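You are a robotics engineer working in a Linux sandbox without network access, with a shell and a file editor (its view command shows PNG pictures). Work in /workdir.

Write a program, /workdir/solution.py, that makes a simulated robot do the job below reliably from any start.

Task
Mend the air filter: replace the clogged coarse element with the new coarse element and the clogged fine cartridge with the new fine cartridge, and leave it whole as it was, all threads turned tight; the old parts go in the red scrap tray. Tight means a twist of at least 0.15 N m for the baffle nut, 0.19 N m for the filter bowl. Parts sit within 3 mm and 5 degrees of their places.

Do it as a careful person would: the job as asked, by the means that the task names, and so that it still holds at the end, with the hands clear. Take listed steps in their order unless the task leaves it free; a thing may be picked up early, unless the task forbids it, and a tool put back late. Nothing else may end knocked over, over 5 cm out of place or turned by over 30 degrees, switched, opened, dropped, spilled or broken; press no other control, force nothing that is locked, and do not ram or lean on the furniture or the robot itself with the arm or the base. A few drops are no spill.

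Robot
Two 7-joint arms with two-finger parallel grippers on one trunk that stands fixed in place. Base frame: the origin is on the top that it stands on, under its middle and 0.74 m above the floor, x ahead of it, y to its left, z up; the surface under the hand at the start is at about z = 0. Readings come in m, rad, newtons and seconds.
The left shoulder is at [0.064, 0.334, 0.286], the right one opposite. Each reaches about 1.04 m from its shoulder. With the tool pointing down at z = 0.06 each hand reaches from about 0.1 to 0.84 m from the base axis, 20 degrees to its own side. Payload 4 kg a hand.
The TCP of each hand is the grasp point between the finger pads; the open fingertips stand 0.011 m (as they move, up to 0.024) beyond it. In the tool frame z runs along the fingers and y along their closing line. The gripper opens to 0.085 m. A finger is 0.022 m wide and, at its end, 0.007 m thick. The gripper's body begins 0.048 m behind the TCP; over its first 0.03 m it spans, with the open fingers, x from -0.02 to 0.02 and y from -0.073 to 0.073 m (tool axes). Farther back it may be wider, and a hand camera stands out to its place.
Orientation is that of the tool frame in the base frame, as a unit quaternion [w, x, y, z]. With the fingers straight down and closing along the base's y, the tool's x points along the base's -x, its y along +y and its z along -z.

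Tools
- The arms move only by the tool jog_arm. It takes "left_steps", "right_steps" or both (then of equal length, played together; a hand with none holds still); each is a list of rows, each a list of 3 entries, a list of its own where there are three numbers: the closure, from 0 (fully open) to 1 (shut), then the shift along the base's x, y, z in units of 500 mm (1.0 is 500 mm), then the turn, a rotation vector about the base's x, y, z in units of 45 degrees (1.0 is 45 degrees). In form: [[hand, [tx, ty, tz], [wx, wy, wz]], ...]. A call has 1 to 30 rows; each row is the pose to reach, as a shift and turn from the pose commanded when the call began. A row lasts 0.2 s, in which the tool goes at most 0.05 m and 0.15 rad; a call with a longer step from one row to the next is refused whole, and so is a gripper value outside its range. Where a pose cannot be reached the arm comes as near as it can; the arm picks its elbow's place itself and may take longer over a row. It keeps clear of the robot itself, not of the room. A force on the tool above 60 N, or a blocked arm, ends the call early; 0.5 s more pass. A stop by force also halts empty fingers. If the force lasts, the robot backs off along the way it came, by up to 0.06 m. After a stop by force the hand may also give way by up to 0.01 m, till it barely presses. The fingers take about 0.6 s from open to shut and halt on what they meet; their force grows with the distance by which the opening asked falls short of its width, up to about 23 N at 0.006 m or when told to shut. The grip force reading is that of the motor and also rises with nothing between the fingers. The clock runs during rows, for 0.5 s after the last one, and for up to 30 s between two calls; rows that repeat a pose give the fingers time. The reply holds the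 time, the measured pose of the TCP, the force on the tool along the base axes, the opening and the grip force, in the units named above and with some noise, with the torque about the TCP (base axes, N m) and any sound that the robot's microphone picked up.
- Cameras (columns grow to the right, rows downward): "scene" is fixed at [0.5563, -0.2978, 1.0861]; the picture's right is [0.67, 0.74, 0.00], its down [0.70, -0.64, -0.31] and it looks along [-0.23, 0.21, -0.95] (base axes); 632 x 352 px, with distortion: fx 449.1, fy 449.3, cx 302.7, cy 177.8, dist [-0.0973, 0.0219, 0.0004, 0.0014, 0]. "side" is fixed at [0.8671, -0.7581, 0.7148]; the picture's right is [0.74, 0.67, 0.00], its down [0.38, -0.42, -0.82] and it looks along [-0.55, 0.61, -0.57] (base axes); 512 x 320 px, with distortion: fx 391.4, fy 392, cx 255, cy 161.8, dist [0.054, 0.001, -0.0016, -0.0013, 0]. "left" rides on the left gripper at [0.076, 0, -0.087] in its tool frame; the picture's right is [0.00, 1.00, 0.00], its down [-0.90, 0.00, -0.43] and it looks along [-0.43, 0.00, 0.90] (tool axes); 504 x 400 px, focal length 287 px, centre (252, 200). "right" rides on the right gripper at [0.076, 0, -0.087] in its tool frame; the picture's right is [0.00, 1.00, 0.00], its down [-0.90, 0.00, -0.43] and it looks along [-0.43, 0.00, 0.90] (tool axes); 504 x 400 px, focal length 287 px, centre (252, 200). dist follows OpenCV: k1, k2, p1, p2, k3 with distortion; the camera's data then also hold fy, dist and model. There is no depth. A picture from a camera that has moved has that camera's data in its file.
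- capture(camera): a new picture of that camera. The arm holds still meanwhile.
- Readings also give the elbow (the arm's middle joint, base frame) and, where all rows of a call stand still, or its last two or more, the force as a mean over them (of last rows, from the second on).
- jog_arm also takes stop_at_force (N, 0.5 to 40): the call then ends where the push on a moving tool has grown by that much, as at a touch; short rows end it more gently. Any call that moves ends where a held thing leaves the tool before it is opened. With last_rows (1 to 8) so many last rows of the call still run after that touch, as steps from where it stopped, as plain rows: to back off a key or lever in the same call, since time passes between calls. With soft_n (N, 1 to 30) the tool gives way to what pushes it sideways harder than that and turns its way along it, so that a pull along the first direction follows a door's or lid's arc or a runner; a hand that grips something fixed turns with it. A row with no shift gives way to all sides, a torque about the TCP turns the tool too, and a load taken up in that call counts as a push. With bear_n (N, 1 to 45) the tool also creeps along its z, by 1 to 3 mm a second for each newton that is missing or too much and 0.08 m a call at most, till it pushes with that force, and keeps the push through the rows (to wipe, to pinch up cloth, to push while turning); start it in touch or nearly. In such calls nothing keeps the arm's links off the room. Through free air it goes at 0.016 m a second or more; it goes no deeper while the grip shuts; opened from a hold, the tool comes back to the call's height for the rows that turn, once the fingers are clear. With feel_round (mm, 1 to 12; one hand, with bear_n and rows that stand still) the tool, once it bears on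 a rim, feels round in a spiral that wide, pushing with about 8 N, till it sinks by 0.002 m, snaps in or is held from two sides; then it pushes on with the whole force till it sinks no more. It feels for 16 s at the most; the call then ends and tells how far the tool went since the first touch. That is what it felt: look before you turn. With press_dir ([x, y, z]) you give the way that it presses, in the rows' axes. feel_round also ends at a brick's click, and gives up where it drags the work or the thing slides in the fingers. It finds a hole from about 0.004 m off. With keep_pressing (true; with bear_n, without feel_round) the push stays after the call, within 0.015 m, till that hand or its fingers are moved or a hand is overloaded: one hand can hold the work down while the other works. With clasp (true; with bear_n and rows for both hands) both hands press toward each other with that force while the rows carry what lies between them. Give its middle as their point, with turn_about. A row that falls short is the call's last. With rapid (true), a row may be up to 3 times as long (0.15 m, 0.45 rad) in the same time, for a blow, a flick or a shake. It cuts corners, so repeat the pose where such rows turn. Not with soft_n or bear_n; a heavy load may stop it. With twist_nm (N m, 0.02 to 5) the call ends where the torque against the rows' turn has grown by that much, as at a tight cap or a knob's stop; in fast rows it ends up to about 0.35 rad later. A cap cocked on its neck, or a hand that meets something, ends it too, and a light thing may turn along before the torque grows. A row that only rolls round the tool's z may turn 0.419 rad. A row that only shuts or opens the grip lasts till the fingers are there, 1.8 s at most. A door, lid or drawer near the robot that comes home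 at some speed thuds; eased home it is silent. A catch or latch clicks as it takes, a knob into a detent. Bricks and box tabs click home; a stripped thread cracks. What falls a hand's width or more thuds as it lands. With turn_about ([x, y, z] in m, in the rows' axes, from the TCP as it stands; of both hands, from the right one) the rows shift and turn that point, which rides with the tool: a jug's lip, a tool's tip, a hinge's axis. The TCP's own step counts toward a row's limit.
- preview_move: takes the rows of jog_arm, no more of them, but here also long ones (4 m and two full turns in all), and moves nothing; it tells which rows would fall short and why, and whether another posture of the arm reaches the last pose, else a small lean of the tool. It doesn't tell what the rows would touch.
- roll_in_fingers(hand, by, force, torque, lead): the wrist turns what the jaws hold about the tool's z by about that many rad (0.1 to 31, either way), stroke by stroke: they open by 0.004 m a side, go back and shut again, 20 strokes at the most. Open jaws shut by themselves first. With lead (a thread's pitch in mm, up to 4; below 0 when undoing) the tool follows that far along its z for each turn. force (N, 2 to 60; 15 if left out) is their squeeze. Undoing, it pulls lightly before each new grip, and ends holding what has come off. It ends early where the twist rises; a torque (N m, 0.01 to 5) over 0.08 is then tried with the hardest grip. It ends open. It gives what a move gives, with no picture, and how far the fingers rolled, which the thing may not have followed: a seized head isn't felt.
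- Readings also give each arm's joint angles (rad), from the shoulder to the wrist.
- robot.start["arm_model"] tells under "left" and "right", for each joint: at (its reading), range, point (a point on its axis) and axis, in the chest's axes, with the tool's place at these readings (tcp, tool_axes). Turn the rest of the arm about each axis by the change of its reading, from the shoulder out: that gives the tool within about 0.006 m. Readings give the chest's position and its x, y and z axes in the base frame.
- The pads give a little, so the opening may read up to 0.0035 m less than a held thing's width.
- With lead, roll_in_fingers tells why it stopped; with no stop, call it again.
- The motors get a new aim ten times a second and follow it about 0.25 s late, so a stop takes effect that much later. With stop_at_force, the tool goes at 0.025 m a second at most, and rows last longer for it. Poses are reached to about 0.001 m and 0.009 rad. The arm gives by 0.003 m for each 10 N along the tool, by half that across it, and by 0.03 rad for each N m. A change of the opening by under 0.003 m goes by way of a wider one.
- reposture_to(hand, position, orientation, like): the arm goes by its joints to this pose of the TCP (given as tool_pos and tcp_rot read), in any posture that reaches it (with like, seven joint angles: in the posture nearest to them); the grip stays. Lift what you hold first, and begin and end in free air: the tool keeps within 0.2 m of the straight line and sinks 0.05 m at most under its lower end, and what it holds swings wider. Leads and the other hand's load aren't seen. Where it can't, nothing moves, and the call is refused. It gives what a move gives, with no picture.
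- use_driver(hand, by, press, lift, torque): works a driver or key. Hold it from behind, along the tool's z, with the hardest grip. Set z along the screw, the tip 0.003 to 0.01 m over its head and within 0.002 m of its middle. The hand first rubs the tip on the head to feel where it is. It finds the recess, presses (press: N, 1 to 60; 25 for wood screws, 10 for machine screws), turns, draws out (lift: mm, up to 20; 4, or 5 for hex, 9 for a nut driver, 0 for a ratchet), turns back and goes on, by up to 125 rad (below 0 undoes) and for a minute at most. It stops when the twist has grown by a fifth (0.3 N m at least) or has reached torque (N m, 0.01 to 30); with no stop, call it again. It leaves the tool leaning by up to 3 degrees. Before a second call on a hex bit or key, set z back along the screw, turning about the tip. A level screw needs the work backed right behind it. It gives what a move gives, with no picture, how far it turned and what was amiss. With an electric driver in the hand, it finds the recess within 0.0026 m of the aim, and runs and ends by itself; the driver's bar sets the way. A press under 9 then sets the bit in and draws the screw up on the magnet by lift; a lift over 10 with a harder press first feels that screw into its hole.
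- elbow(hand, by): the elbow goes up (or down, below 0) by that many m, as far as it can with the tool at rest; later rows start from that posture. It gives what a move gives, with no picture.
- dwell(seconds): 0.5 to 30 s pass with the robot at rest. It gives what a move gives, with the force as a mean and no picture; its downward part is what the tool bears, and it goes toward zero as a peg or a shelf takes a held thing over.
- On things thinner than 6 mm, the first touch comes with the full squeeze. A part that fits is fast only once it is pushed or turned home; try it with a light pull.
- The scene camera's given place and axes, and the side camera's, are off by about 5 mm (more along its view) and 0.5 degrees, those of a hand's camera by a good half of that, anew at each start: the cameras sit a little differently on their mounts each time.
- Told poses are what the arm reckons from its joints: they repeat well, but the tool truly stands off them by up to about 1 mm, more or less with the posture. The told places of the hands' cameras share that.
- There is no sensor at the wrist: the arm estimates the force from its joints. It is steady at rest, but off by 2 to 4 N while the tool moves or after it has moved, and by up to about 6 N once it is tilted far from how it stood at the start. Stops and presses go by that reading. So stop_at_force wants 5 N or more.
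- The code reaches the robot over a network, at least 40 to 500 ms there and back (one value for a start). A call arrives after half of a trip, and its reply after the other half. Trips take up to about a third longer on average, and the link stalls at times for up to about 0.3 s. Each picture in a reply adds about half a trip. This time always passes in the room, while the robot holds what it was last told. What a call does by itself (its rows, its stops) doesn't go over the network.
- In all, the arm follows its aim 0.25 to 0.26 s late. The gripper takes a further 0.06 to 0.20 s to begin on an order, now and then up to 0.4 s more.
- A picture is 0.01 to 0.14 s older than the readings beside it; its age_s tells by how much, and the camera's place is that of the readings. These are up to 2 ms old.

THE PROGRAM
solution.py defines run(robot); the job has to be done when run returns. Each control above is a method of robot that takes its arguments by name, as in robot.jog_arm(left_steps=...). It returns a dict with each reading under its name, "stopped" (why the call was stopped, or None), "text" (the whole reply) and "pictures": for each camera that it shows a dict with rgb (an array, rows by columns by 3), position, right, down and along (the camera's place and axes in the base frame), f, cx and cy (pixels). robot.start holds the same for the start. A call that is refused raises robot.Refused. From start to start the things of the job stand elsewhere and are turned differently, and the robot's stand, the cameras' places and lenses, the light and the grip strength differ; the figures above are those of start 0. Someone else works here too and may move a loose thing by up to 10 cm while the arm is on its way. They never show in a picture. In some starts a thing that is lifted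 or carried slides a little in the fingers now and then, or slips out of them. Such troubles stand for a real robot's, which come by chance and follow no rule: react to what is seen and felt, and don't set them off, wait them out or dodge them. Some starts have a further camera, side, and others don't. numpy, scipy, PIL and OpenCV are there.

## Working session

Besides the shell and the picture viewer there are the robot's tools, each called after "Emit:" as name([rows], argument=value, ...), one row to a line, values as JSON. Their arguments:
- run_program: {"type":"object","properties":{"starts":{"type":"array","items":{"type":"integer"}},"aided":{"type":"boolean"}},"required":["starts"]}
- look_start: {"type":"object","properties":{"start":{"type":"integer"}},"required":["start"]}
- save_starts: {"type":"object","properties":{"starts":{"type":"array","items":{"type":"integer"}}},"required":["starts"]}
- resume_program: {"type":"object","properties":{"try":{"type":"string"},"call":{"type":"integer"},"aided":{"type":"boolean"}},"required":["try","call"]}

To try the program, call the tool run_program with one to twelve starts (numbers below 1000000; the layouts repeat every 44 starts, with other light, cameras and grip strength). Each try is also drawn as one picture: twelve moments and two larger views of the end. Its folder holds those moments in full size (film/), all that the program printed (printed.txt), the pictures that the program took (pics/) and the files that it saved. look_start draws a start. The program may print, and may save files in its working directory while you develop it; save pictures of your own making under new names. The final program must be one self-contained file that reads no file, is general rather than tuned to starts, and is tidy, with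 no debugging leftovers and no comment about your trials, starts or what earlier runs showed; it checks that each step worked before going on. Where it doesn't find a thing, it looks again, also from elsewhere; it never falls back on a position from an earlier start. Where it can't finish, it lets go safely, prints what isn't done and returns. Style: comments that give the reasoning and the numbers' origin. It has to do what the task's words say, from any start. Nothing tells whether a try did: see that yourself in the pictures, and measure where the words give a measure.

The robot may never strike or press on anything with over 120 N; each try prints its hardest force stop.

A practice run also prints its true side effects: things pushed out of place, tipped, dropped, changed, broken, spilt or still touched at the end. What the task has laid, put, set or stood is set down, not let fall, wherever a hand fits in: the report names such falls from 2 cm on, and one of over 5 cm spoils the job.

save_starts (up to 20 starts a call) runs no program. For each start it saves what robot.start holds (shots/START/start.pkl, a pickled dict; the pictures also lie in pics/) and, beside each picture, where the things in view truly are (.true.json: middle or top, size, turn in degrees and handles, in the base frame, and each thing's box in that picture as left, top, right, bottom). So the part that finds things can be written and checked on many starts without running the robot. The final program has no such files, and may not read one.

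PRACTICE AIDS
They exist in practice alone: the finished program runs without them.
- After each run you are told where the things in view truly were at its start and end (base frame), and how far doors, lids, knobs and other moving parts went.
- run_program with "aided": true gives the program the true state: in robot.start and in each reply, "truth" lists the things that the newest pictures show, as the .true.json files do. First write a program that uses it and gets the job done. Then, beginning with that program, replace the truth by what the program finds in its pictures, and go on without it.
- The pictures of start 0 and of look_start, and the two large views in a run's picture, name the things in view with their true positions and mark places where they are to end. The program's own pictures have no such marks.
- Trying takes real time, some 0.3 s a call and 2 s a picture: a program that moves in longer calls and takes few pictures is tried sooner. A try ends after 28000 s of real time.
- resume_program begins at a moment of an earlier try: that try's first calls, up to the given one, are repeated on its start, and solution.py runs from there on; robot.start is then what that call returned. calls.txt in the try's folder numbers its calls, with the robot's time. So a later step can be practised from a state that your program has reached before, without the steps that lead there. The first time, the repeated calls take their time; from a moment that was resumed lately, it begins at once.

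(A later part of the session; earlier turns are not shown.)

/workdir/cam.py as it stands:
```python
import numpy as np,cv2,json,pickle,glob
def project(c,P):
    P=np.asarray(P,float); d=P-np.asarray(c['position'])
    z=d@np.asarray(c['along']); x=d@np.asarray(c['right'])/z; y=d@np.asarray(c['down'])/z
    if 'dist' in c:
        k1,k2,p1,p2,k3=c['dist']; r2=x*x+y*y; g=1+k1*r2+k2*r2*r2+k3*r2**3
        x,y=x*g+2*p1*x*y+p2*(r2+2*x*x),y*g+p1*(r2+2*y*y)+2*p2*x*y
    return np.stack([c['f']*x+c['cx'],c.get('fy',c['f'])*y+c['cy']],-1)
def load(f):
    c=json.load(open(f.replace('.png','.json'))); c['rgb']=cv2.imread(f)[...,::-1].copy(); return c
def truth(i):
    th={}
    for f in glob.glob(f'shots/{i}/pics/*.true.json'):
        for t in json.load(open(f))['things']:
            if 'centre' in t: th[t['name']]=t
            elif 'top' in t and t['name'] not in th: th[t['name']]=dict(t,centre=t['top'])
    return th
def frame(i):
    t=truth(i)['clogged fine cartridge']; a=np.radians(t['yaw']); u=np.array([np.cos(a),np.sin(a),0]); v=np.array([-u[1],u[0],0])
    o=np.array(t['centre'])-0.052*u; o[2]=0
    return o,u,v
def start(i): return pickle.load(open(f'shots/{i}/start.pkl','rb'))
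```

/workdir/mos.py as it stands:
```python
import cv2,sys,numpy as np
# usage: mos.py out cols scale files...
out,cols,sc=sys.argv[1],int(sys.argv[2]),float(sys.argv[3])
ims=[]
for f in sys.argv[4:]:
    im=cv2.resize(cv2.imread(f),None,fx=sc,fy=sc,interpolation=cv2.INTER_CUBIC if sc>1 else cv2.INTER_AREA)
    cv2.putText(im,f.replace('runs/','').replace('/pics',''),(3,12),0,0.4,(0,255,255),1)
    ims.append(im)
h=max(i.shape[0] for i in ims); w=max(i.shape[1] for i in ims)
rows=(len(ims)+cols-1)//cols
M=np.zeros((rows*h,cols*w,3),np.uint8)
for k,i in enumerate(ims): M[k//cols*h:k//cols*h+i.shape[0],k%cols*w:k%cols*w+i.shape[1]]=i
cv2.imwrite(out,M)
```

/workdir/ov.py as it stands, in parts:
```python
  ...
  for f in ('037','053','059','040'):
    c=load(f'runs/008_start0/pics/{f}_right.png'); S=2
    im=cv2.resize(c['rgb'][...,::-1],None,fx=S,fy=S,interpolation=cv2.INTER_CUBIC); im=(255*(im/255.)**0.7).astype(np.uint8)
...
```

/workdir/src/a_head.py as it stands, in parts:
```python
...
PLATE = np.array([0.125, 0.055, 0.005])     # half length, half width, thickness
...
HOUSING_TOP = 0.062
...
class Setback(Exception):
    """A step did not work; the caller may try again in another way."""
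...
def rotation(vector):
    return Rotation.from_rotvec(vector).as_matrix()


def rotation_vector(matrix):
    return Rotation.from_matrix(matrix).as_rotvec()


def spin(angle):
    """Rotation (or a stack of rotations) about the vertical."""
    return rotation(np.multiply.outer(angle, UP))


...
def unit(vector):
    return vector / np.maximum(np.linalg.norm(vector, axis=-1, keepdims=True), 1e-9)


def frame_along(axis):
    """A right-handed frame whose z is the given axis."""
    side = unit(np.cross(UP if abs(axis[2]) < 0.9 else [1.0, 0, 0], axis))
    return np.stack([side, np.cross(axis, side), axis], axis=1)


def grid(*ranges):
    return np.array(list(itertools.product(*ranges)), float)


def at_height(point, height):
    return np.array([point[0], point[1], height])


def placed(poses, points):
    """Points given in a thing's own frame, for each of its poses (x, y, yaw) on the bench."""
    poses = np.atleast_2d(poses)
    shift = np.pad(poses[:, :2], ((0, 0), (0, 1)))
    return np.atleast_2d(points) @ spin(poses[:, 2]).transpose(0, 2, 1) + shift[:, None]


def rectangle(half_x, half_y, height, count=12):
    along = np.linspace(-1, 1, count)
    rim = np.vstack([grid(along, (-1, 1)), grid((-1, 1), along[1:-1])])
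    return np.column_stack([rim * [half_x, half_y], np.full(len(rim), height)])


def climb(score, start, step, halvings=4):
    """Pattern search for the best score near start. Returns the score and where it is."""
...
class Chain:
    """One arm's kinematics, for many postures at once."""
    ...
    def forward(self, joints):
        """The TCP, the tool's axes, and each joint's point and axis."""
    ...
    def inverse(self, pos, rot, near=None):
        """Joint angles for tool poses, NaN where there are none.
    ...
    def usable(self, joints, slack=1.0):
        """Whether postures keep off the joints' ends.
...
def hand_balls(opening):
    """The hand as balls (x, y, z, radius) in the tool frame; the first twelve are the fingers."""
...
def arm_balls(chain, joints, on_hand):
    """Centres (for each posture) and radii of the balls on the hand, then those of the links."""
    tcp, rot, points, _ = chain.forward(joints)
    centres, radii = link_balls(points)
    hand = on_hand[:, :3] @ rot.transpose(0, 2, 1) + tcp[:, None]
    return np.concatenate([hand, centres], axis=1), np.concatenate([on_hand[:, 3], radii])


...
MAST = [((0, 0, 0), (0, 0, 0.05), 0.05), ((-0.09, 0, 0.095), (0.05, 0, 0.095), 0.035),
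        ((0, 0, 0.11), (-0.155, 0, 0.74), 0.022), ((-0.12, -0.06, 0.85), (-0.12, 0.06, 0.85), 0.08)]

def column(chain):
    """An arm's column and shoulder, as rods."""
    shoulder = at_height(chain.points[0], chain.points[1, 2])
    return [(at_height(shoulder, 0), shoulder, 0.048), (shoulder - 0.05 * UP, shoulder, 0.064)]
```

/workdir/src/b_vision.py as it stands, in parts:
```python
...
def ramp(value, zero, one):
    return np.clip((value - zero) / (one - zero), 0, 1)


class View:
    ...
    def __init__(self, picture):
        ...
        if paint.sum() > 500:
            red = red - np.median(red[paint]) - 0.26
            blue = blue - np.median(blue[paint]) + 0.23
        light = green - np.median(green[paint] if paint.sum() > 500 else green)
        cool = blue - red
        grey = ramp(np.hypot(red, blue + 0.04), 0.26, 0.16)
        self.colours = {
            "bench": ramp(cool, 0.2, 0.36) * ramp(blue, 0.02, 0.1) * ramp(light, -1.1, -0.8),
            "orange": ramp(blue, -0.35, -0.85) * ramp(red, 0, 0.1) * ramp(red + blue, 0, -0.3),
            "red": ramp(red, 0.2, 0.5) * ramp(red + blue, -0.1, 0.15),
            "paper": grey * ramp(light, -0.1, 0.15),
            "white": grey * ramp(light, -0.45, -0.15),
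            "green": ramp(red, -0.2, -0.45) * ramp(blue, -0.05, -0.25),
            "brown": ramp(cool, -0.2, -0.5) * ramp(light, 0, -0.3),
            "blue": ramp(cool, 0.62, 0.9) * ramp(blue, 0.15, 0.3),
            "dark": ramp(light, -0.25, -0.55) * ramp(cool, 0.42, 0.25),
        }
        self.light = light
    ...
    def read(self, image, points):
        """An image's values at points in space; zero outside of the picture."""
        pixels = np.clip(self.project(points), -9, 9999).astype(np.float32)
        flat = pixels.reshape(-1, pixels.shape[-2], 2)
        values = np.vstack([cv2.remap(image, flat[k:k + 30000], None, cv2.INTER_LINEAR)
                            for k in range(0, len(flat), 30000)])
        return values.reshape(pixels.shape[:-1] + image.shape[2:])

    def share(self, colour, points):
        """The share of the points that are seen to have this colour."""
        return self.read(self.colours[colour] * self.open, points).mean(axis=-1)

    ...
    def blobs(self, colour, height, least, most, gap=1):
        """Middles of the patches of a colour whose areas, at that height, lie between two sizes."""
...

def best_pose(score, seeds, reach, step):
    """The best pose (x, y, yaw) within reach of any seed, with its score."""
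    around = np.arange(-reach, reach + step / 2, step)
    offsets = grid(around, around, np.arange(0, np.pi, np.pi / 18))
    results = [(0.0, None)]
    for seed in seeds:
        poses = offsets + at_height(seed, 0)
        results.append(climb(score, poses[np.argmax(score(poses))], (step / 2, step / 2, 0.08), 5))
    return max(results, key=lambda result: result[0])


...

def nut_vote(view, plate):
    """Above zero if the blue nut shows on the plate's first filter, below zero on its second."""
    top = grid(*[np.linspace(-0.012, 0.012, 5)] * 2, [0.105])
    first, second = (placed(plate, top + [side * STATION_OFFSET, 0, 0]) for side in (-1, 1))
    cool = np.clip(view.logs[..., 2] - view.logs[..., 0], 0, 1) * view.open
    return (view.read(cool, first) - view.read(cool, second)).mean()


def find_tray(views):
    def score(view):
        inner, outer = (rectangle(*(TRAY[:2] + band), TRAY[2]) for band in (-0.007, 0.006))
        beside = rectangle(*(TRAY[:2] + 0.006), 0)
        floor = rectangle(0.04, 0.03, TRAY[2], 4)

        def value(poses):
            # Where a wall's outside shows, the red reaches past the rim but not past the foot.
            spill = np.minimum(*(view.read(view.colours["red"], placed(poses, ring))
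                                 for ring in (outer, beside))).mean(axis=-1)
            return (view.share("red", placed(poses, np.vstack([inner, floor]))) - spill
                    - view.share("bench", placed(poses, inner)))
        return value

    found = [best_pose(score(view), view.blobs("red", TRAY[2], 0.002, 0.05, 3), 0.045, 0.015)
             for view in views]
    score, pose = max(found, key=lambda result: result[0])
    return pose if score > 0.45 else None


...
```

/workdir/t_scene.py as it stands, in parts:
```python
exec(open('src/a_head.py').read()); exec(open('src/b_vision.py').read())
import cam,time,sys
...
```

View /workdir/v/a.png

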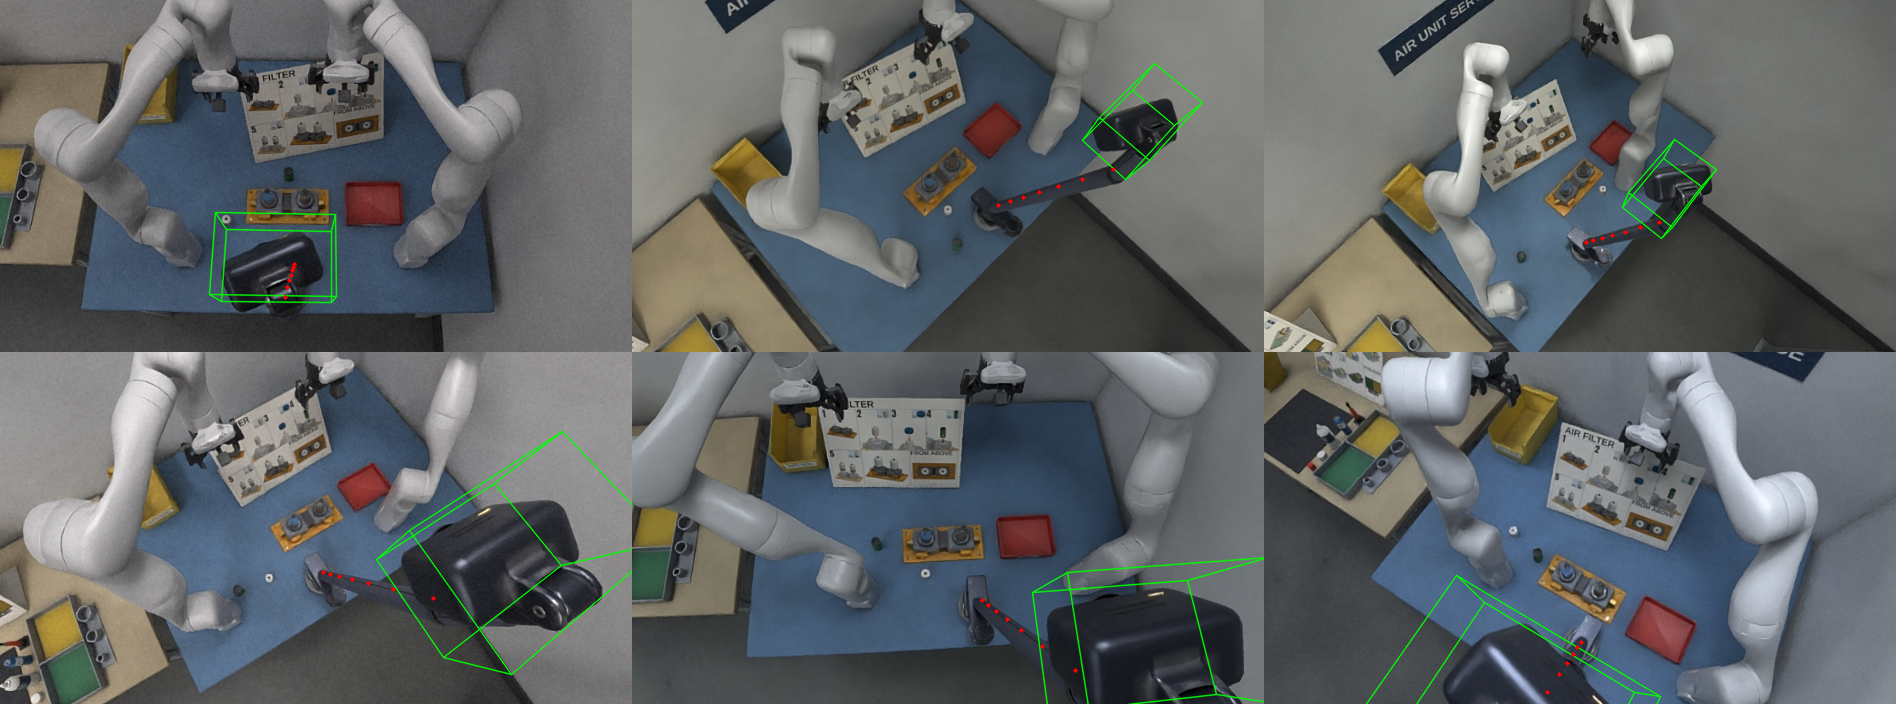

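```bash
cd /workdir && python - <<'EOF'
import re
a=open('src/a_head.py').read()
a=a.replace("((-0.12, -0.06, 0.85), (-0.12, 0.06, 0.85), 0.08)]","((-0.15, 0, 0.78), (-0.12, 0, 0.86), 0.05)]")
open('src/a_head.py','w').write(a)
b=open('src/b_vision.py').read()
b=b.replace('''"orange": ramp(blue, -0.35, -0.85) * ramp(red, 0, 0.1) * ramp(red + blue, 0, -0.3),
            "red": ramp(red, 0.2, 0.5) * ramp(red + blue, -0.1, 0.15),''','''"orange": ramp(blue, -0.1, -0.5) * ramp(red + blue, -0.05, -0.3) * ramp(red, -0.1, 0),
            "red": ramp(red, 0.1, 0.45) * ramp(red + blue, -0.1, 0.1),''')
i=b.index('def best_pose'); j=b.index('def nut_vote')
b=b[:i]+'''def best_pose(score, seeds, reach):
    """The best pose (x, y, yaw) within reach of any seed, with its score."""
    around = np.arange(-reach, reach + 0.005, 0.012)
    offsets = grid(around, around, np.arange(0, np.pi, np.pi / 18))
    results = [(0.0, None)]
    for seed in seeds:
        poses = offsets + at_height(seed, 0)
        results += [climb(score, pose, (0.006, 0.006, 0.08), 5)
                    for pose in poses[np.argsort(-score(poses))[:3]]]
    return max(results, key=lambda result: result[0])


def plate_score(view, bands):
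    """Scores poses by an orange rim with the bench just outside and grey housings inside."""
    inner, outer = (np.vstack([rectangle(*(PLATE[:2] + side * band), PLATE[2]) for band in bands])
                    for side in (-1, 1))
    housings = rectangle(0.07, 0.022, HOUSING_TOP, 6)
    contrast = (view.colours["orange"] - view.colours["bench"]) * view.open
    return lambda poses: (view.read(contrast, placed(poses, inner)).mean(axis=-1)
                          - view.read(contrast, placed(poses, outer)).mean(axis=-1)
                          - view.share("orange", placed(poses, housings))) / 2


def find_plate(views):
    found = [best_pose(plate_score(view, (0.006, 0.014)), view.blobs("orange", 0, 0.002, 0.04, 5),
                       0.072) for view in views]
    score, pose = max(found, key=lambda result: result[0])
    print('   %.2f'%score,end='')
    return pose if score > 0.4 else None


'''+b[j:]
b=b.replace("0.05, 3), 0.045, 0.015)","0.05, 3), 0.048)")
b=b.replace("    return pose if score > 0.45 else None","    print(' %.2f '%score,end='')\n    return pose if score > 0.45 else None")
open('src/b_vision.py','w').write(b)
EOF
python t_scene.py
```

```text
   0.80 1.00  0 plate   1  11  0.0 vote 0.37 tray   3  11  0.0 leaf 1.70   0  18  0.1 bench u -0.59 0.60 v -0.32 0.53 0.6s
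   0.71 0.92  1 plate   2   9 -0.4 vote 0.36 tray  -2  12 -1.0 leaf 1.59 -12  -0 -0.6 bench u -0.59 0.61 v -0.32 0.53 0.5s
   0.80 1.00  2 plate   3   1  0.2 vote 0.36 tray  -1   2  0.0 leaf 1.58  -3   7 -0.6 bench u -0.60 0.60 v -0.31 0.52 0.4s
   0.77 0.91  3 plate   1   1 -0.6 vote 0.35 tray  -2   1 -0.3 leaf 1.49   1  -1 -1.9 bench u -0.60 0.59 v -0.32 0.53 0.5s
   0.76 1.00  4 plate   1  12 -1.9 vote 0.44 tray   1  11  0.0 leaf 1.63 -16   9 -0.2 bench u -0.60 0.59 v -0.33 0.54 0.5s
   0.74 1.00  5 plate -11   1 -1.1 vote 0.31 tray -13  -2  0.0 leaf 1.31  -1   2  1.3 bench u -0.59 0.60 v -0.32 0.53 0.5s
   0.75 1.00  6 plate   6   1  1.4 vote 0.37 tray   3  -1  0.0 leaf 1.76   1  11  0.0 bench u -0.60 0.44 v -0.30 0.53 0.6s
   0.64 0.76  7 plate  14  12  0.9 vote 0.27 tray  14  11  0.6 leaf 1.70  10  14 -0.5 bench u -0.61 0.60 v -0.33 0.52 0.6s
   0.69 0.85  8 plate   6   8  1.0 vote 0.47 tray   3   7  0.6 leaf 1.41 -17  12  0.2 bench u -0.59 0.60 v -0.31 0.52 0.4s
   0.74 1.00  9 plate   8  -7 -0.3 vote 0.50 tray  11  -6  0.0 leaf 1.86   7   1 -0.0 bench u -0.58 0.60 v -0.31 0.53 0.7s
   0.74 1.00 10 plate   9  19 -1.1 vote 0.36 tray  12  19  1.0 leaf 1.58 -25   4  0.2 bench u -0.60 0.61 v -0.32 0.53 0.9s
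   0.63 1.00 11 plate  -1   5 -0.4 vote 0.50 tray  -3   8 -0.1 leaf 1.32  11  14  0.5 bench u -0.58 0.59 v -0.32 0.53 0.6s
   0.57 0.00 12 plate   2   7  0.3 vote 0.39 tray     NONE     leaf 1.72   2  14 -0.1 bench u -0.60 0.60 v -0.32 0.52 0.5s
   0.3513 NO PLATE
   0.78 1.00 14 plate -13  -0 -0.7 vote 0.36 tray -12  -3  0.0 leaf 1.74 -12   8 -0.7 bench u -0.60 0.60 v -0.32 0.53 0.5s
   0.82 1.00 15 plate   6   1  0.7 vote 0.33 tray   8  -0 -1.1 leaf 1.35   2  11  1.0 bench u -0.60 0.60 v -0.31 0.52 0.3s
   0.69 0.93 16 plate   1   3 -0.1 vote 0.48 tray   3   2  0.4 leaf 1.74 [-0.03 -0.3   1.46] bench u -0.61 0.59 v -0.31 0.53 0.4s
   0.62 1.00 17 plate -15   3 -0.4 vote 0.51 tray -14   4  0.0 leaf 1.75 -20   9 -0.2 bench u -0.56 0.60 v -0.31 0.53 0.6s
   0.82 0.29 18 plate  -1  -0  0.0 vote 0.49 tray     NONE     leaf 1.79   2   5 -0.2 bench u -0.57 0.59 v -0.32 0.52 0.4s
   0.66 0.63 19 plate   4  -1 -0.7 vote 0.31 tray   1   7 -2.3 leaf 1.49  -1   3  0.4 bench u -0.60 0.59 v -0.32 0.53 0.5s
   0.74 1.00 20 plate  -9  11 -0.3 vote 0.32 tray  -8   6  0.0 leaf 1.63  -8  12 -0.3 bench u -0.59 0.60 v -0.33 0.53 0.4s
   0.66 1.00 21 plate  -9  -8 -1.1 vote 0.38 tray  -9 -11  0.0 leaf 1.75 -11  -5  0.4 bench u -0.59 0.61 v -0.32 0.54 0.5s
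   0.64 1.00 22 plate  -2   3  0.0 vote 0.46 tray  -2   2  0.0 leaf 1.64  -5   5  1.6 bench u -0.45 0.60 v -0.32 0.53 0.5s
   0.61 1.00 23 plate   4   3 -1.7 vote 0.37 tray   5  -2 -1.7 leaf 1.70   5   3  0.6 bench u -0.59 0.60 v -0.32 0.54 0.5s
   0.70 0.75 24 plate  16   8 -0.3 vote 0.35 tray  13   1 -0.3 leaf 1.43   0  21 -0.3 bench u -0.59 0.59 v -0.32 0.52 0.4s
   0.55 0.00 25 plate  -4   7  0.5 vote 0.34 tray     NONE     leaf 1.71  -2   9  1.0 bench u -0.59 0.60 v -0.32 0.53 0.3s
   0.71 1.00 26 plate  -2  -2 -0.3 vote 0.52 tray  -1  -1  0.0 leaf 1.83  -4   2 -0.0 bench u -0.49 0.60 v -0.32 0.53 0.5s
   0.83 1.00 27 plate   7   8 -0.1 vote 0.33 tray   6  12  0.0 leaf 1.51  -6  13 -0.2 bench u -0.59 0.58 v -0.31 0.52 0.5s
   0.83 1.00 28 plate   7   5  0.1 vote 0.33 tray   8   5  0.0 leaf 1.33  -2   8 -0.1 bench u -0.60 0.59 v -0.31 0.52 0.4s
   0.55 0.00 29 plate   1   9 -0.4 vote 0.41 tray     NONE     leaf 1.56   2  13 -0.3 bench u -0.60 0.60 v -0.33 0.53 0.3s
   0.79 0.72 30 plate  -1   5  0.4 vote 0.35 tray  -4   8  0.1 leaf 1.76  -8   2 -0.4 bench u -0.59 0.60 v -0.32 0.52 0.5s
   0.40 1.00 31 plate  -9   4 -179.6 vote 0.13 tray -12   5  0.0 leaf 0.47  77 -478 176.5 bench u -0.60 0.60 v -0.52 0.32 1.0s
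   0.65 0.81 32 plate   3   4  0.0 vote 0.33 tray  -0  11 -1.0 leaf 1.68  -4  -1  1.1 bench u -0.53 0.60 v -0.32 0.53 0.7s
   0.85 0.85 33 plate   3  -4 -0.1 vote 0.35 tray   5  -5  0.7 leaf 1.62   7   1 -0.2 bench u -0.59 0.59 v -0.31 0.53 0.5s
   0.56 1.00 34 plate   8   4 -0.5 vote 0.47 tray   5   2  0.6 leaf 1.57   2   4  1.6 bench u -0.48 0.59 v -0.32 0.53 0.6s
   0.86 1.00 35 plate   0 -15  0.6 vote 0.41 tray   2 -12  0.0 leaf 1.75   1 -12  2.1 bench u -0.59 0.60 v -0.31 0.54 0.5s
   0.78 1.00 36 plate  -9  -3 -0.4 vote 0.44 tray  -7  -7  0.0 leaf 1.27  -3  -1  1.1 bench u -0.54 0.60 v -0.31 0.53 0.5s
   0.74 1.00 37 plate  10 -10 -1.9 vote 0.25 tray   9 -11  0.2 leaf 1.73   8  14 -0.0 bench u -0.61 0.59 v -0.33 0.53 0.5s
   0.59 1.00 38 plate   1   1 -1.1 vote 0.24 tray   1  -5 -1.1 leaf 1.63   2   6 -0.8 bench u -0.40 0.60 v -0.32 0.53 0.5s
   0.78 1.00 39 plate   2   4 -0.4 vote 0.31 tray   3  -0  0.0 leaf 1.33  -7   7 -0.4 bench u -0.60 0.58 v -0.32 0.53 0.8s
   0.70 1.00 40 plate   5  -0 -1.0 vote 0.21 tray   1  -3  0.0 leaf 1.64   2  10 -0.3 bench u -0.60 0.60 v -0.32 0.52 0.8s
   0.83 0.42 41 plate  -6   4 -0.6 vote 0.40 tray     NONE     leaf 1.35  -2  -3  1.0 bench u -0.51 0.60 v -0.31 0.53 0.4s
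   0.77 1.00 42 plate  10   5  0.0 vote 0.51 tray  11   2 -1.1 leaf 1.58  -3  16  1.2 bench u -0.60 0.60 v -0.31 0.53 0.8s
   0.70 0.82 43 plate  -0 -10  0.6 vote 0.28 tray   0 -12  1.0 leaf 1.60  12  -0  1.2 bench u -0.59 0.60 v -0.32 0.53 0.7s
   0.64 0.55 44 plate   2  -3 -0.6 vote 0.38 tray   1  -5  0.0 leaf 1.76   4   1  0.3 bench u -0.59 0.58 v -0.31 0.52 0.4s
   0.80 0.49 45 plate -18   5 -0.1 vote 0.52 tray -17   9  3.4 leaf 1.63  -9 -12  0.1 bench u -0.59 0.60 v -0.31 0.55 0.4s
   0.74 0.75 46 plate  -8   1  0.9 vote 0.48 tray  -9  -0  0.3 leaf 1.69  -5  -0 -0.1 bench u -0.60 0.60 v -0.31 0.54 0.4s
   0.82 0.77 47 plate  -5   3 -0.0 vote 0.45 tray  -3   4  0.0 leaf 1.83   1  -0  0.3 bench u -0.59 0.60 v -0.29 0.53 0.4s
```

```bash
cd /workdir && cat > src/c_motion.py <<'EOF'

# -------------------------------------------------------------------------------------- solids
# A solid is (middle, axes, half sizes, padding, whether its cross section is round).

def box(middle, half, axes, pad):
    return middle, axes, half, pad, False


def rod(one, other, radius):
    one, other = np.array(one, float), np.array(other, float)
    half = (0, 0, np.linalg.norm(other - one) / 2)
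    return (one + other) / 2, frame_along(unit(other - one)), half, radius, False


def drum(foot, axis, radius, height, pad):
    return foot + axis * height / 2, frame_along(axis), (radius, radius, height / 2), pad, True


def gaps(solids, centres, radii):
    """Each ball's distance to the nearest solid; below zero inside of one."""
    middle, axes, half, pad, is_round = (np.array(item, np.float32) for item in zip(*solids))
    points = np.reshape(centres, (-1, 3)).astype(np.float32)
    x, y, z = (np.abs(points @ axes[:, :, k].T - (middle * axes[:, :, k]).sum(axis=1))
               for k in range(3))
    is_round = is_round > 0
    x[:, is_round] = np.hypot(x[:, is_round], y[:, is_round])
    y[:, is_round] = 0
    x, y, z = x - half[:, 0], y - half[:, 1], z - half[:, 2]
    outside = np.sqrt(np.maximum(x, 0) ** 2 + np.maximum(y, 0) ** 2 + np.maximum(z, 0) ** 2)
    inside = np.minimum(np.maximum(np.maximum(x, y), z), 0)
    return (outside + inside - pad).min(axis=1).reshape(np.shape(centres)[:-1]) - radii


def part_balls(part, foot, axis):
    """A held part as three rings of balls."""
    size = min(part.radius / 3, part.height / 2)
    angle, height = grid(np.arange(6) * TURN / 6, np.linspace(size, part.height - size, 3)).T
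    ring = part.radius - size
    local = np.column_stack([ring * np.cos(angle), ring * np.sin(angle), height])
    return np.column_stack([local @ frame_along(axis).T + foot, np.full(len(local), size)])


def route(chain, start, goal, on_hand, clearance, laden):
    """Postures that lead from start to goal with room to spare, or None.

    This is a lazy road map in joint space: the cheapest way through a set of postures is tested leg
    by leg, and legs that fail are struck out. A load is carried low, so that it cannot fall far.
    """
    ends = np.array([start, goal])
    end_balls = arm_balls(chain, ends, on_hand)[0]
    end_gaps = clearance(ends)

    def free(joints):
        # Two centimetres of room are wanted; less will do close to an end that has less itself.
        balls = arm_balls(chain, joints, on_hand)[0]
        away = np.linalg.norm(balls[:, None] - end_balls, axis=-1).max(axis=-1)
        return clearance(joints) > np.minimum(0.02, (end_gaps + 0.2 * away).min(axis=1)) - 0.003

    def leg_free(one, other):
        balls = arm_balls(chain, np.linspace(one, other, 5), on_hand)[0]
        length = np.linalg.norm(np.diff(balls, axis=0), axis=-1).sum(axis=0).max()
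        return free(np.linspace(one, other, int(length / 0.02) + 3)).all()

    if leg_free(start, goal):
        return [goal]
    pos, rot = chain.forward(ends)[:2]
    raised = [chain.inverse(pos + lift * UP, rot, ends)
              for lift in (0.03, 0.06, 0.09, 0.13, 0.18, 0.25)]
    chance = np.random.default_rng(0)
    nodes, verdicts = ends, {}
    for count in (0, 60, 200):
        wobble = chance.normal(size=(count, 7)) * [0.4, 0.3, 0, 0.35, 0, 0.15, 0.7]
        wobble[:, 5] -= wobble[:, 1] + wobble[:, 3]     # keeps the tool about as upright as it was
        fresh = start + chance.random((count, 1)) * (goal - start) + wobble
        fresh = fresh if count else np.vstack(raised)
        fresh = fresh[chain.usable(fresh, 0.7)]
        nodes = np.vstack([nodes, fresh[free(fresh)]]) if len(fresh) else nodes
        tcp = chain.forward(nodes)[0]
        length = np.linalg.norm(tcp[:, None] - tcp, axis=-1)
        cost = (length * (1 + (4 * (tcp[:, None, 2] + tcp[:, 2]) if laden else 0))
                + 0.1 * np.linalg.norm(nodes[:, None] - nodes, axis=-1) + 0.01)
        for (one, other), verdict in verdicts.items():
            if not verdict:
                cost[one, other] = cost[other, one] = 0
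        for _ in range(400):
            before = dijkstra(cost, indices=1, return_predecessors=True)[1]
            if before[0] < 0:
                break
            path = [0]
            while path[-1] != 1:
                path.append(before[path[-1]])
            for one, other in zip(path, path[1:]):
                if (one, other) not in verdicts:
                    verdicts[one, other] = leg_free(nodes[one], nodes[other])
                if not verdicts[one, other]:
                    cost[one, other] = cost[other, one] = 0
                    break
            else:
                return list(nodes[path[1:]])
    return None


# ----------------------------------------------------------------------------------------- arm

class Slipped(Setback):
    """The fingers have lost what they held."""


class Arm:
    """One arm, moved to poses in the base frame."""

    def __init__(self, robot, side, readings):
        self.robot, self.side, self.readings = robot, side, readings
        self.chain = Chain(robot.start, side)
        self.closure = np.clip(1 - self.opening / FULL_OPENING, 0, 1)
        self.part = None            # what the fingers hold
        self.hold = None            # its foot and axis in the tool frame
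        self.aim = self.pos, self.rot

    @property
    def pos(self):
        return np.array(self.readings[self.side + "_tool_pos"])

    @property
    def rot(self):
        return Rotation.from_quat(np.roll(self.readings[self.side + "_tcp_rot"], -1)).as_matrix()

    @property
    def joints(self):
        return np.array(self.readings[self.side + "_joint angles"])

    @property
    def opening(self):
        return self.readings[self.side + "_opening"]

    @property
    def foot(self):
        """Where the foot of the held part is."""
        return self.pos + self.rot @ self.hold[0]

    def on_hand(self):
        """Balls on the hand as it is now, and on its load."""
        balls = hand_balls(self.opening)
        return np.vstack([balls, part_balls(self.part, *self.hold)]) if self.part else balls

    def solids(self):
        """The moving links as they stand, for the other arm to keep clear of."""
        points = self.chain.forward(self.joints)[2][0]
        tip, knuckles, wrist = (self.pos - back * self.rot[:, 2] for back in (0.02, 0.13, 0.31))
        return [rod(points[1], points[3], 0.075), rod(points[3], points[5], 0.07),
                rod(wrist, knuckles, 0.06),
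                box(knuckles + 0.03 * self.rot[:, 0], (0.07, 0.05, 0.04), self.rot, 0.015),
                box(tip - 0.02 * self.rot[:, 2], (0.02, 0.075, 0.06), self.rot, 0.015)]

    def clearance(self, joints, on_hand, solids):
        """For each posture, the room left to the solids and the height above the bench."""
        centres, radii = arm_balls(self.chain, joints, on_hand)
        hand = slice(len(on_hand))
        own = gaps(column(self.chain), centres[:, hand], radii[hand]).min(axis=1)
        return (np.minimum(gaps(solids, centres, radii).min(axis=1), own - 0.005),
                (centres[..., 2] - radii).min(axis=1))

    def call(self, tool, expected=None, **arguments):
        """Runs a tool that moves, and tells whether it ended at the expected kind of stop."""
        try:
            reply = getattr(self.robot, tool)(**arguments)
        except self.robot.Refused as refusal:
            raise Setback(f"{tool} was refused: {refusal}")
        self.readings.update(reply)
        stopped = reply["stopped"]
        if stopped or tool != "jog_arm":
            self.aim = self.pos, self.rot
        if self.part and ("left the tool" in (stopped or "") or self.opening < self.part.width / 2):
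            raise Slipped(f"the {self.part.name} slipped out of the fingers")
        if stopped and not (expected and expected in stopped):
            raise Setback(stopped)
        return bool(stopped)

    def send(self, rows, expected=None, **options):
        """Plays rows of (closure, position, rotation). The robot wants them relative to its aim."""
        pos, rot = self.aim
        steps = [[float(closure), ((to_pos - pos) / 0.5).tolist(),
                  (rotation_vector(to_rot @ rot.T) / (np.pi / 4)).tolist()]
                 for closure, to_pos, to_rot in rows]
        self.closure, self.aim = rows[-1][0], rows[-1][1:]
        return self.call("jog_arm", expected, **{self.side + "_steps": steps}, **options)

    def follow(self, poses, **options):
        """Passes through poses, 21 to a call so that no call turns the tool near half round."""
        for first in range(0, len(poses), 21):
            if self.send([(self.closure, *pose) for pose in poses[first:first + 21]], **options):
                return True
        return False

    def line(self, pos, rot):
        """Poses on the straight way from the aim, at most 0.04 m and 0.11 rad apart."""
        from_pos, from_rot = self.aim
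        shift, turn = pos - from_pos, rotation_vector(rot @ from_rot.T)
        count = int(max(np.linalg.norm(shift) / 0.04, np.linalg.norm(turn) / 0.11)) + 1
        return [(from_pos + share * shift, rotation(share * turn) @ from_rot)
                for share in np.arange(1, count + 1) / count]

    def arrive(self, pos):
        """After a move in free air: checks it, and takes the measured pose as the new aim."""
        self.aim = self.pos, self.rot
        if np.linalg.norm(self.pos - pos) > 0.008:
            raise Setback(f"the {self.side} hand fell short of {pos.round(3)}")

    def glide(self, pos, rot=None, within=0.004):
        """Goes straight through free air, and makes up for what is missing if that matters."""
        rot = self.aim[1] if rot is None else rot
        for _ in range(3):
            self.follow(self.line(pos, rot))
            self.arrive(pos)
            tilt = np.linalg.norm(np.cross(self.rot[:, 2], rot[:, 2]))
            if np.abs(self.pos - pos).max() < within and tilt < 15 * within:
                break

    def probe(self, height, force):
        """Goes slowly up or down to a height. Tells whether a touch ended the move before that."""
        pos, rot = self.aim
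        return self.follow(self.line(at_height(pos, height), rot), stop_at_force=force,
                           expected="as much as was asked")

    def drive(self, path, pos, rot):
        """Follows postures to a pose. By the joints, if the elbow has to be brought up as well."""
        joints = self.joints
        if abs(joints[2]) > 0.4 or abs(joints[4]) > 1.9:
            for posture in path:
                tcp, tool = (item[0] for item in self.chain.forward(posture)[:2])
                self.call("reposture_to", hand=self.side, position=tcp.tolist(),
                          orientation=np.roll(Rotation.from_matrix(tool).as_quat(), 1).tolist(),
                          like=posture.tolist())
            return self.glide(pos, rot)
        dense = np.vstack([np.linspace(one, other, 100)
                           for one, other in zip([joints] + path, path)])
        tcp, tool = self.chain.forward(dense)[:2]
        tcp += np.linspace(self.aim[0] - tcp[0], pos - tcp[-1], len(tcp))   # the model's own error
        turns = np.linalg.norm(rotation_vector(tool[1:] @ tool[:-1].transpose(0, 2, 1)), axis=1)
        rows = np.cumsum(np.maximum(np.linalg.norm(np.diff(tcp, axis=0), axis=1) / 0.036, turns / 0.1))
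        picks = np.searchsorted(rows, np.linspace(0, rows[-1], int(rows[-1]) + 2)[1:-1]) + 1
        self.follow([(tcp[k], tool[k]) for k in picks] + [(pos, rot)])
        self.arrive(pos)

    def rolling(self, pos, rot, angle, rise=0.0, closure=1.0):
        """Rows that roll the upright tool by an angle, rising evenly meanwhile."""
        count = int(abs(angle) / 0.41) + 1
        return [(closure, pos + share * rise * UP, spin(share * angle) @ rot)
                for share in np.arange(1, count + 1) / count]

    def open(self, width):
        self.part = None
        self.send([(1 - min(width / FULL_OPENING, 1), *self.aim)])

    def shut(self, part):
        """Shuts the fingers, and checks that what they meet is as wide as the part."""
        self.send([(1.0, *self.aim)])
        if abs(self.opening - part.width) > 0.005:
            raise Setback(f"the fingers shut to {self.opening:.3f} m, not on the {part.name}")

    def carry(self, part, foot):
        """Notes that the fingers hold a part, and how."""
        self.part = part
        self.hold = (foot - self.pos) @ self.rot, part.axis @ self.rot

EOF
```

```text
(no output)
```

```bash
cd /workdir && ls runs/009_start0/pics/*.png runs/01[1-8]_start0/pics/*right.png | sed 's#runs/##;s#_start0/pics##' | tr '\n' ' '; python mos.py v/a.png 6 0.7 $(ls runs/01[1-3]_start0/pics/*right.png | head -24)
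```

```text
009/000_left.png 009/000_right.png 009/000_scene.png 009/000_side.png 009/009_right.png 009/017_right.png 009/025_right.png 009/032_right.png 009/040_right.png 009/048_right.png 009/058_right.png 009/068_right.png 009/076_right.png 009/084_right.png 009/091_right.png 009/098_right.png 009/106_right.png 009/114_right.png 009/117_right.png 009/119_right.png 009/123_right.png 009/127_right.png 009/134_right.png 009/141_right.png 009/148_right.png 009/155_right.png 009/162_right.png 009/168_right.png 009/175_right.png 009/182_right.png 009/189_right.png 009/195_right.png 009/202_right.png 009/209_right.png 009/215_right.png 009/225_right.png 009/227_right.png 009/231_right.png 009/234_right.png 011/231_right.png 011/233_right.png 011/239_right.png 011/241_right.png 011/246_right.png 011/248_right.png 011/250_right.png 011/256_right.png 011/259_right.png 011/263_right.png 011/265_right.png 011/274_right.png 012/275_right.png 012/284_right.png 012/286_right.png 012/288_right.png 012/292_right.png 012/296_right.png 012/301_right.png 012/304_right.png 012/309_right.png 013/310_right.png 013/315_right.png 013/320_right.png 013/323_right.png 013/326_right.png 013/328_right.png 013/336_right.png 013/340_right.png 013/352_right.png 013/356_right.png 013/359_right.png 013/365_right.png 013/368_right.png 013/371_right.png 013/376_right.png 014/378_right.png 014/382_right.png 014/387_right.png 014/392_right.png 014/398_right.png 014/403_right.png 014/408_right.png 014/413_right.png 014/419_right.png 014/422_right.png 015/424_right.png 015/451_right.png 016/458_right.png 016/460_right.png 016/462_right.png 016/464_right.png 016/466_right.png 016/468_right.png 016/471_right.png 016/473_right.png 016/475_right.png 016/477_right.png 016/479_right.png 016/481_right.png 016/483_right.png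 016/485_right.png 016/487_right.png 016/489_right.png 016/491_right.png 016/493_right.png 016/495_right.png 016/497_right.png 016/499_right.png 016/501_right.png 017/459_right.png 017/463_right.png 017/466_right.png 017/469_right.png 017/473_right.png 017/476_right.png 017/479_right.png 017/483_right.png 017/486_right.png 018/491_right.png 018/493_right.png 018/498_right.png 018/501_right.png 018/505_right.png 018/510_right.png 018/513_right.png 018/518_right.png 018/523_right.png 018/525_right.png 018/530_right.png 018/535_right.png 018/539_right.png 018/542_right.png 018/545_right.png 018/548_right.png 018/552_right.png 018/555_right.png 018/558_right.png 018/561_right.png 018/565_right.png 018/568_right.png 
```

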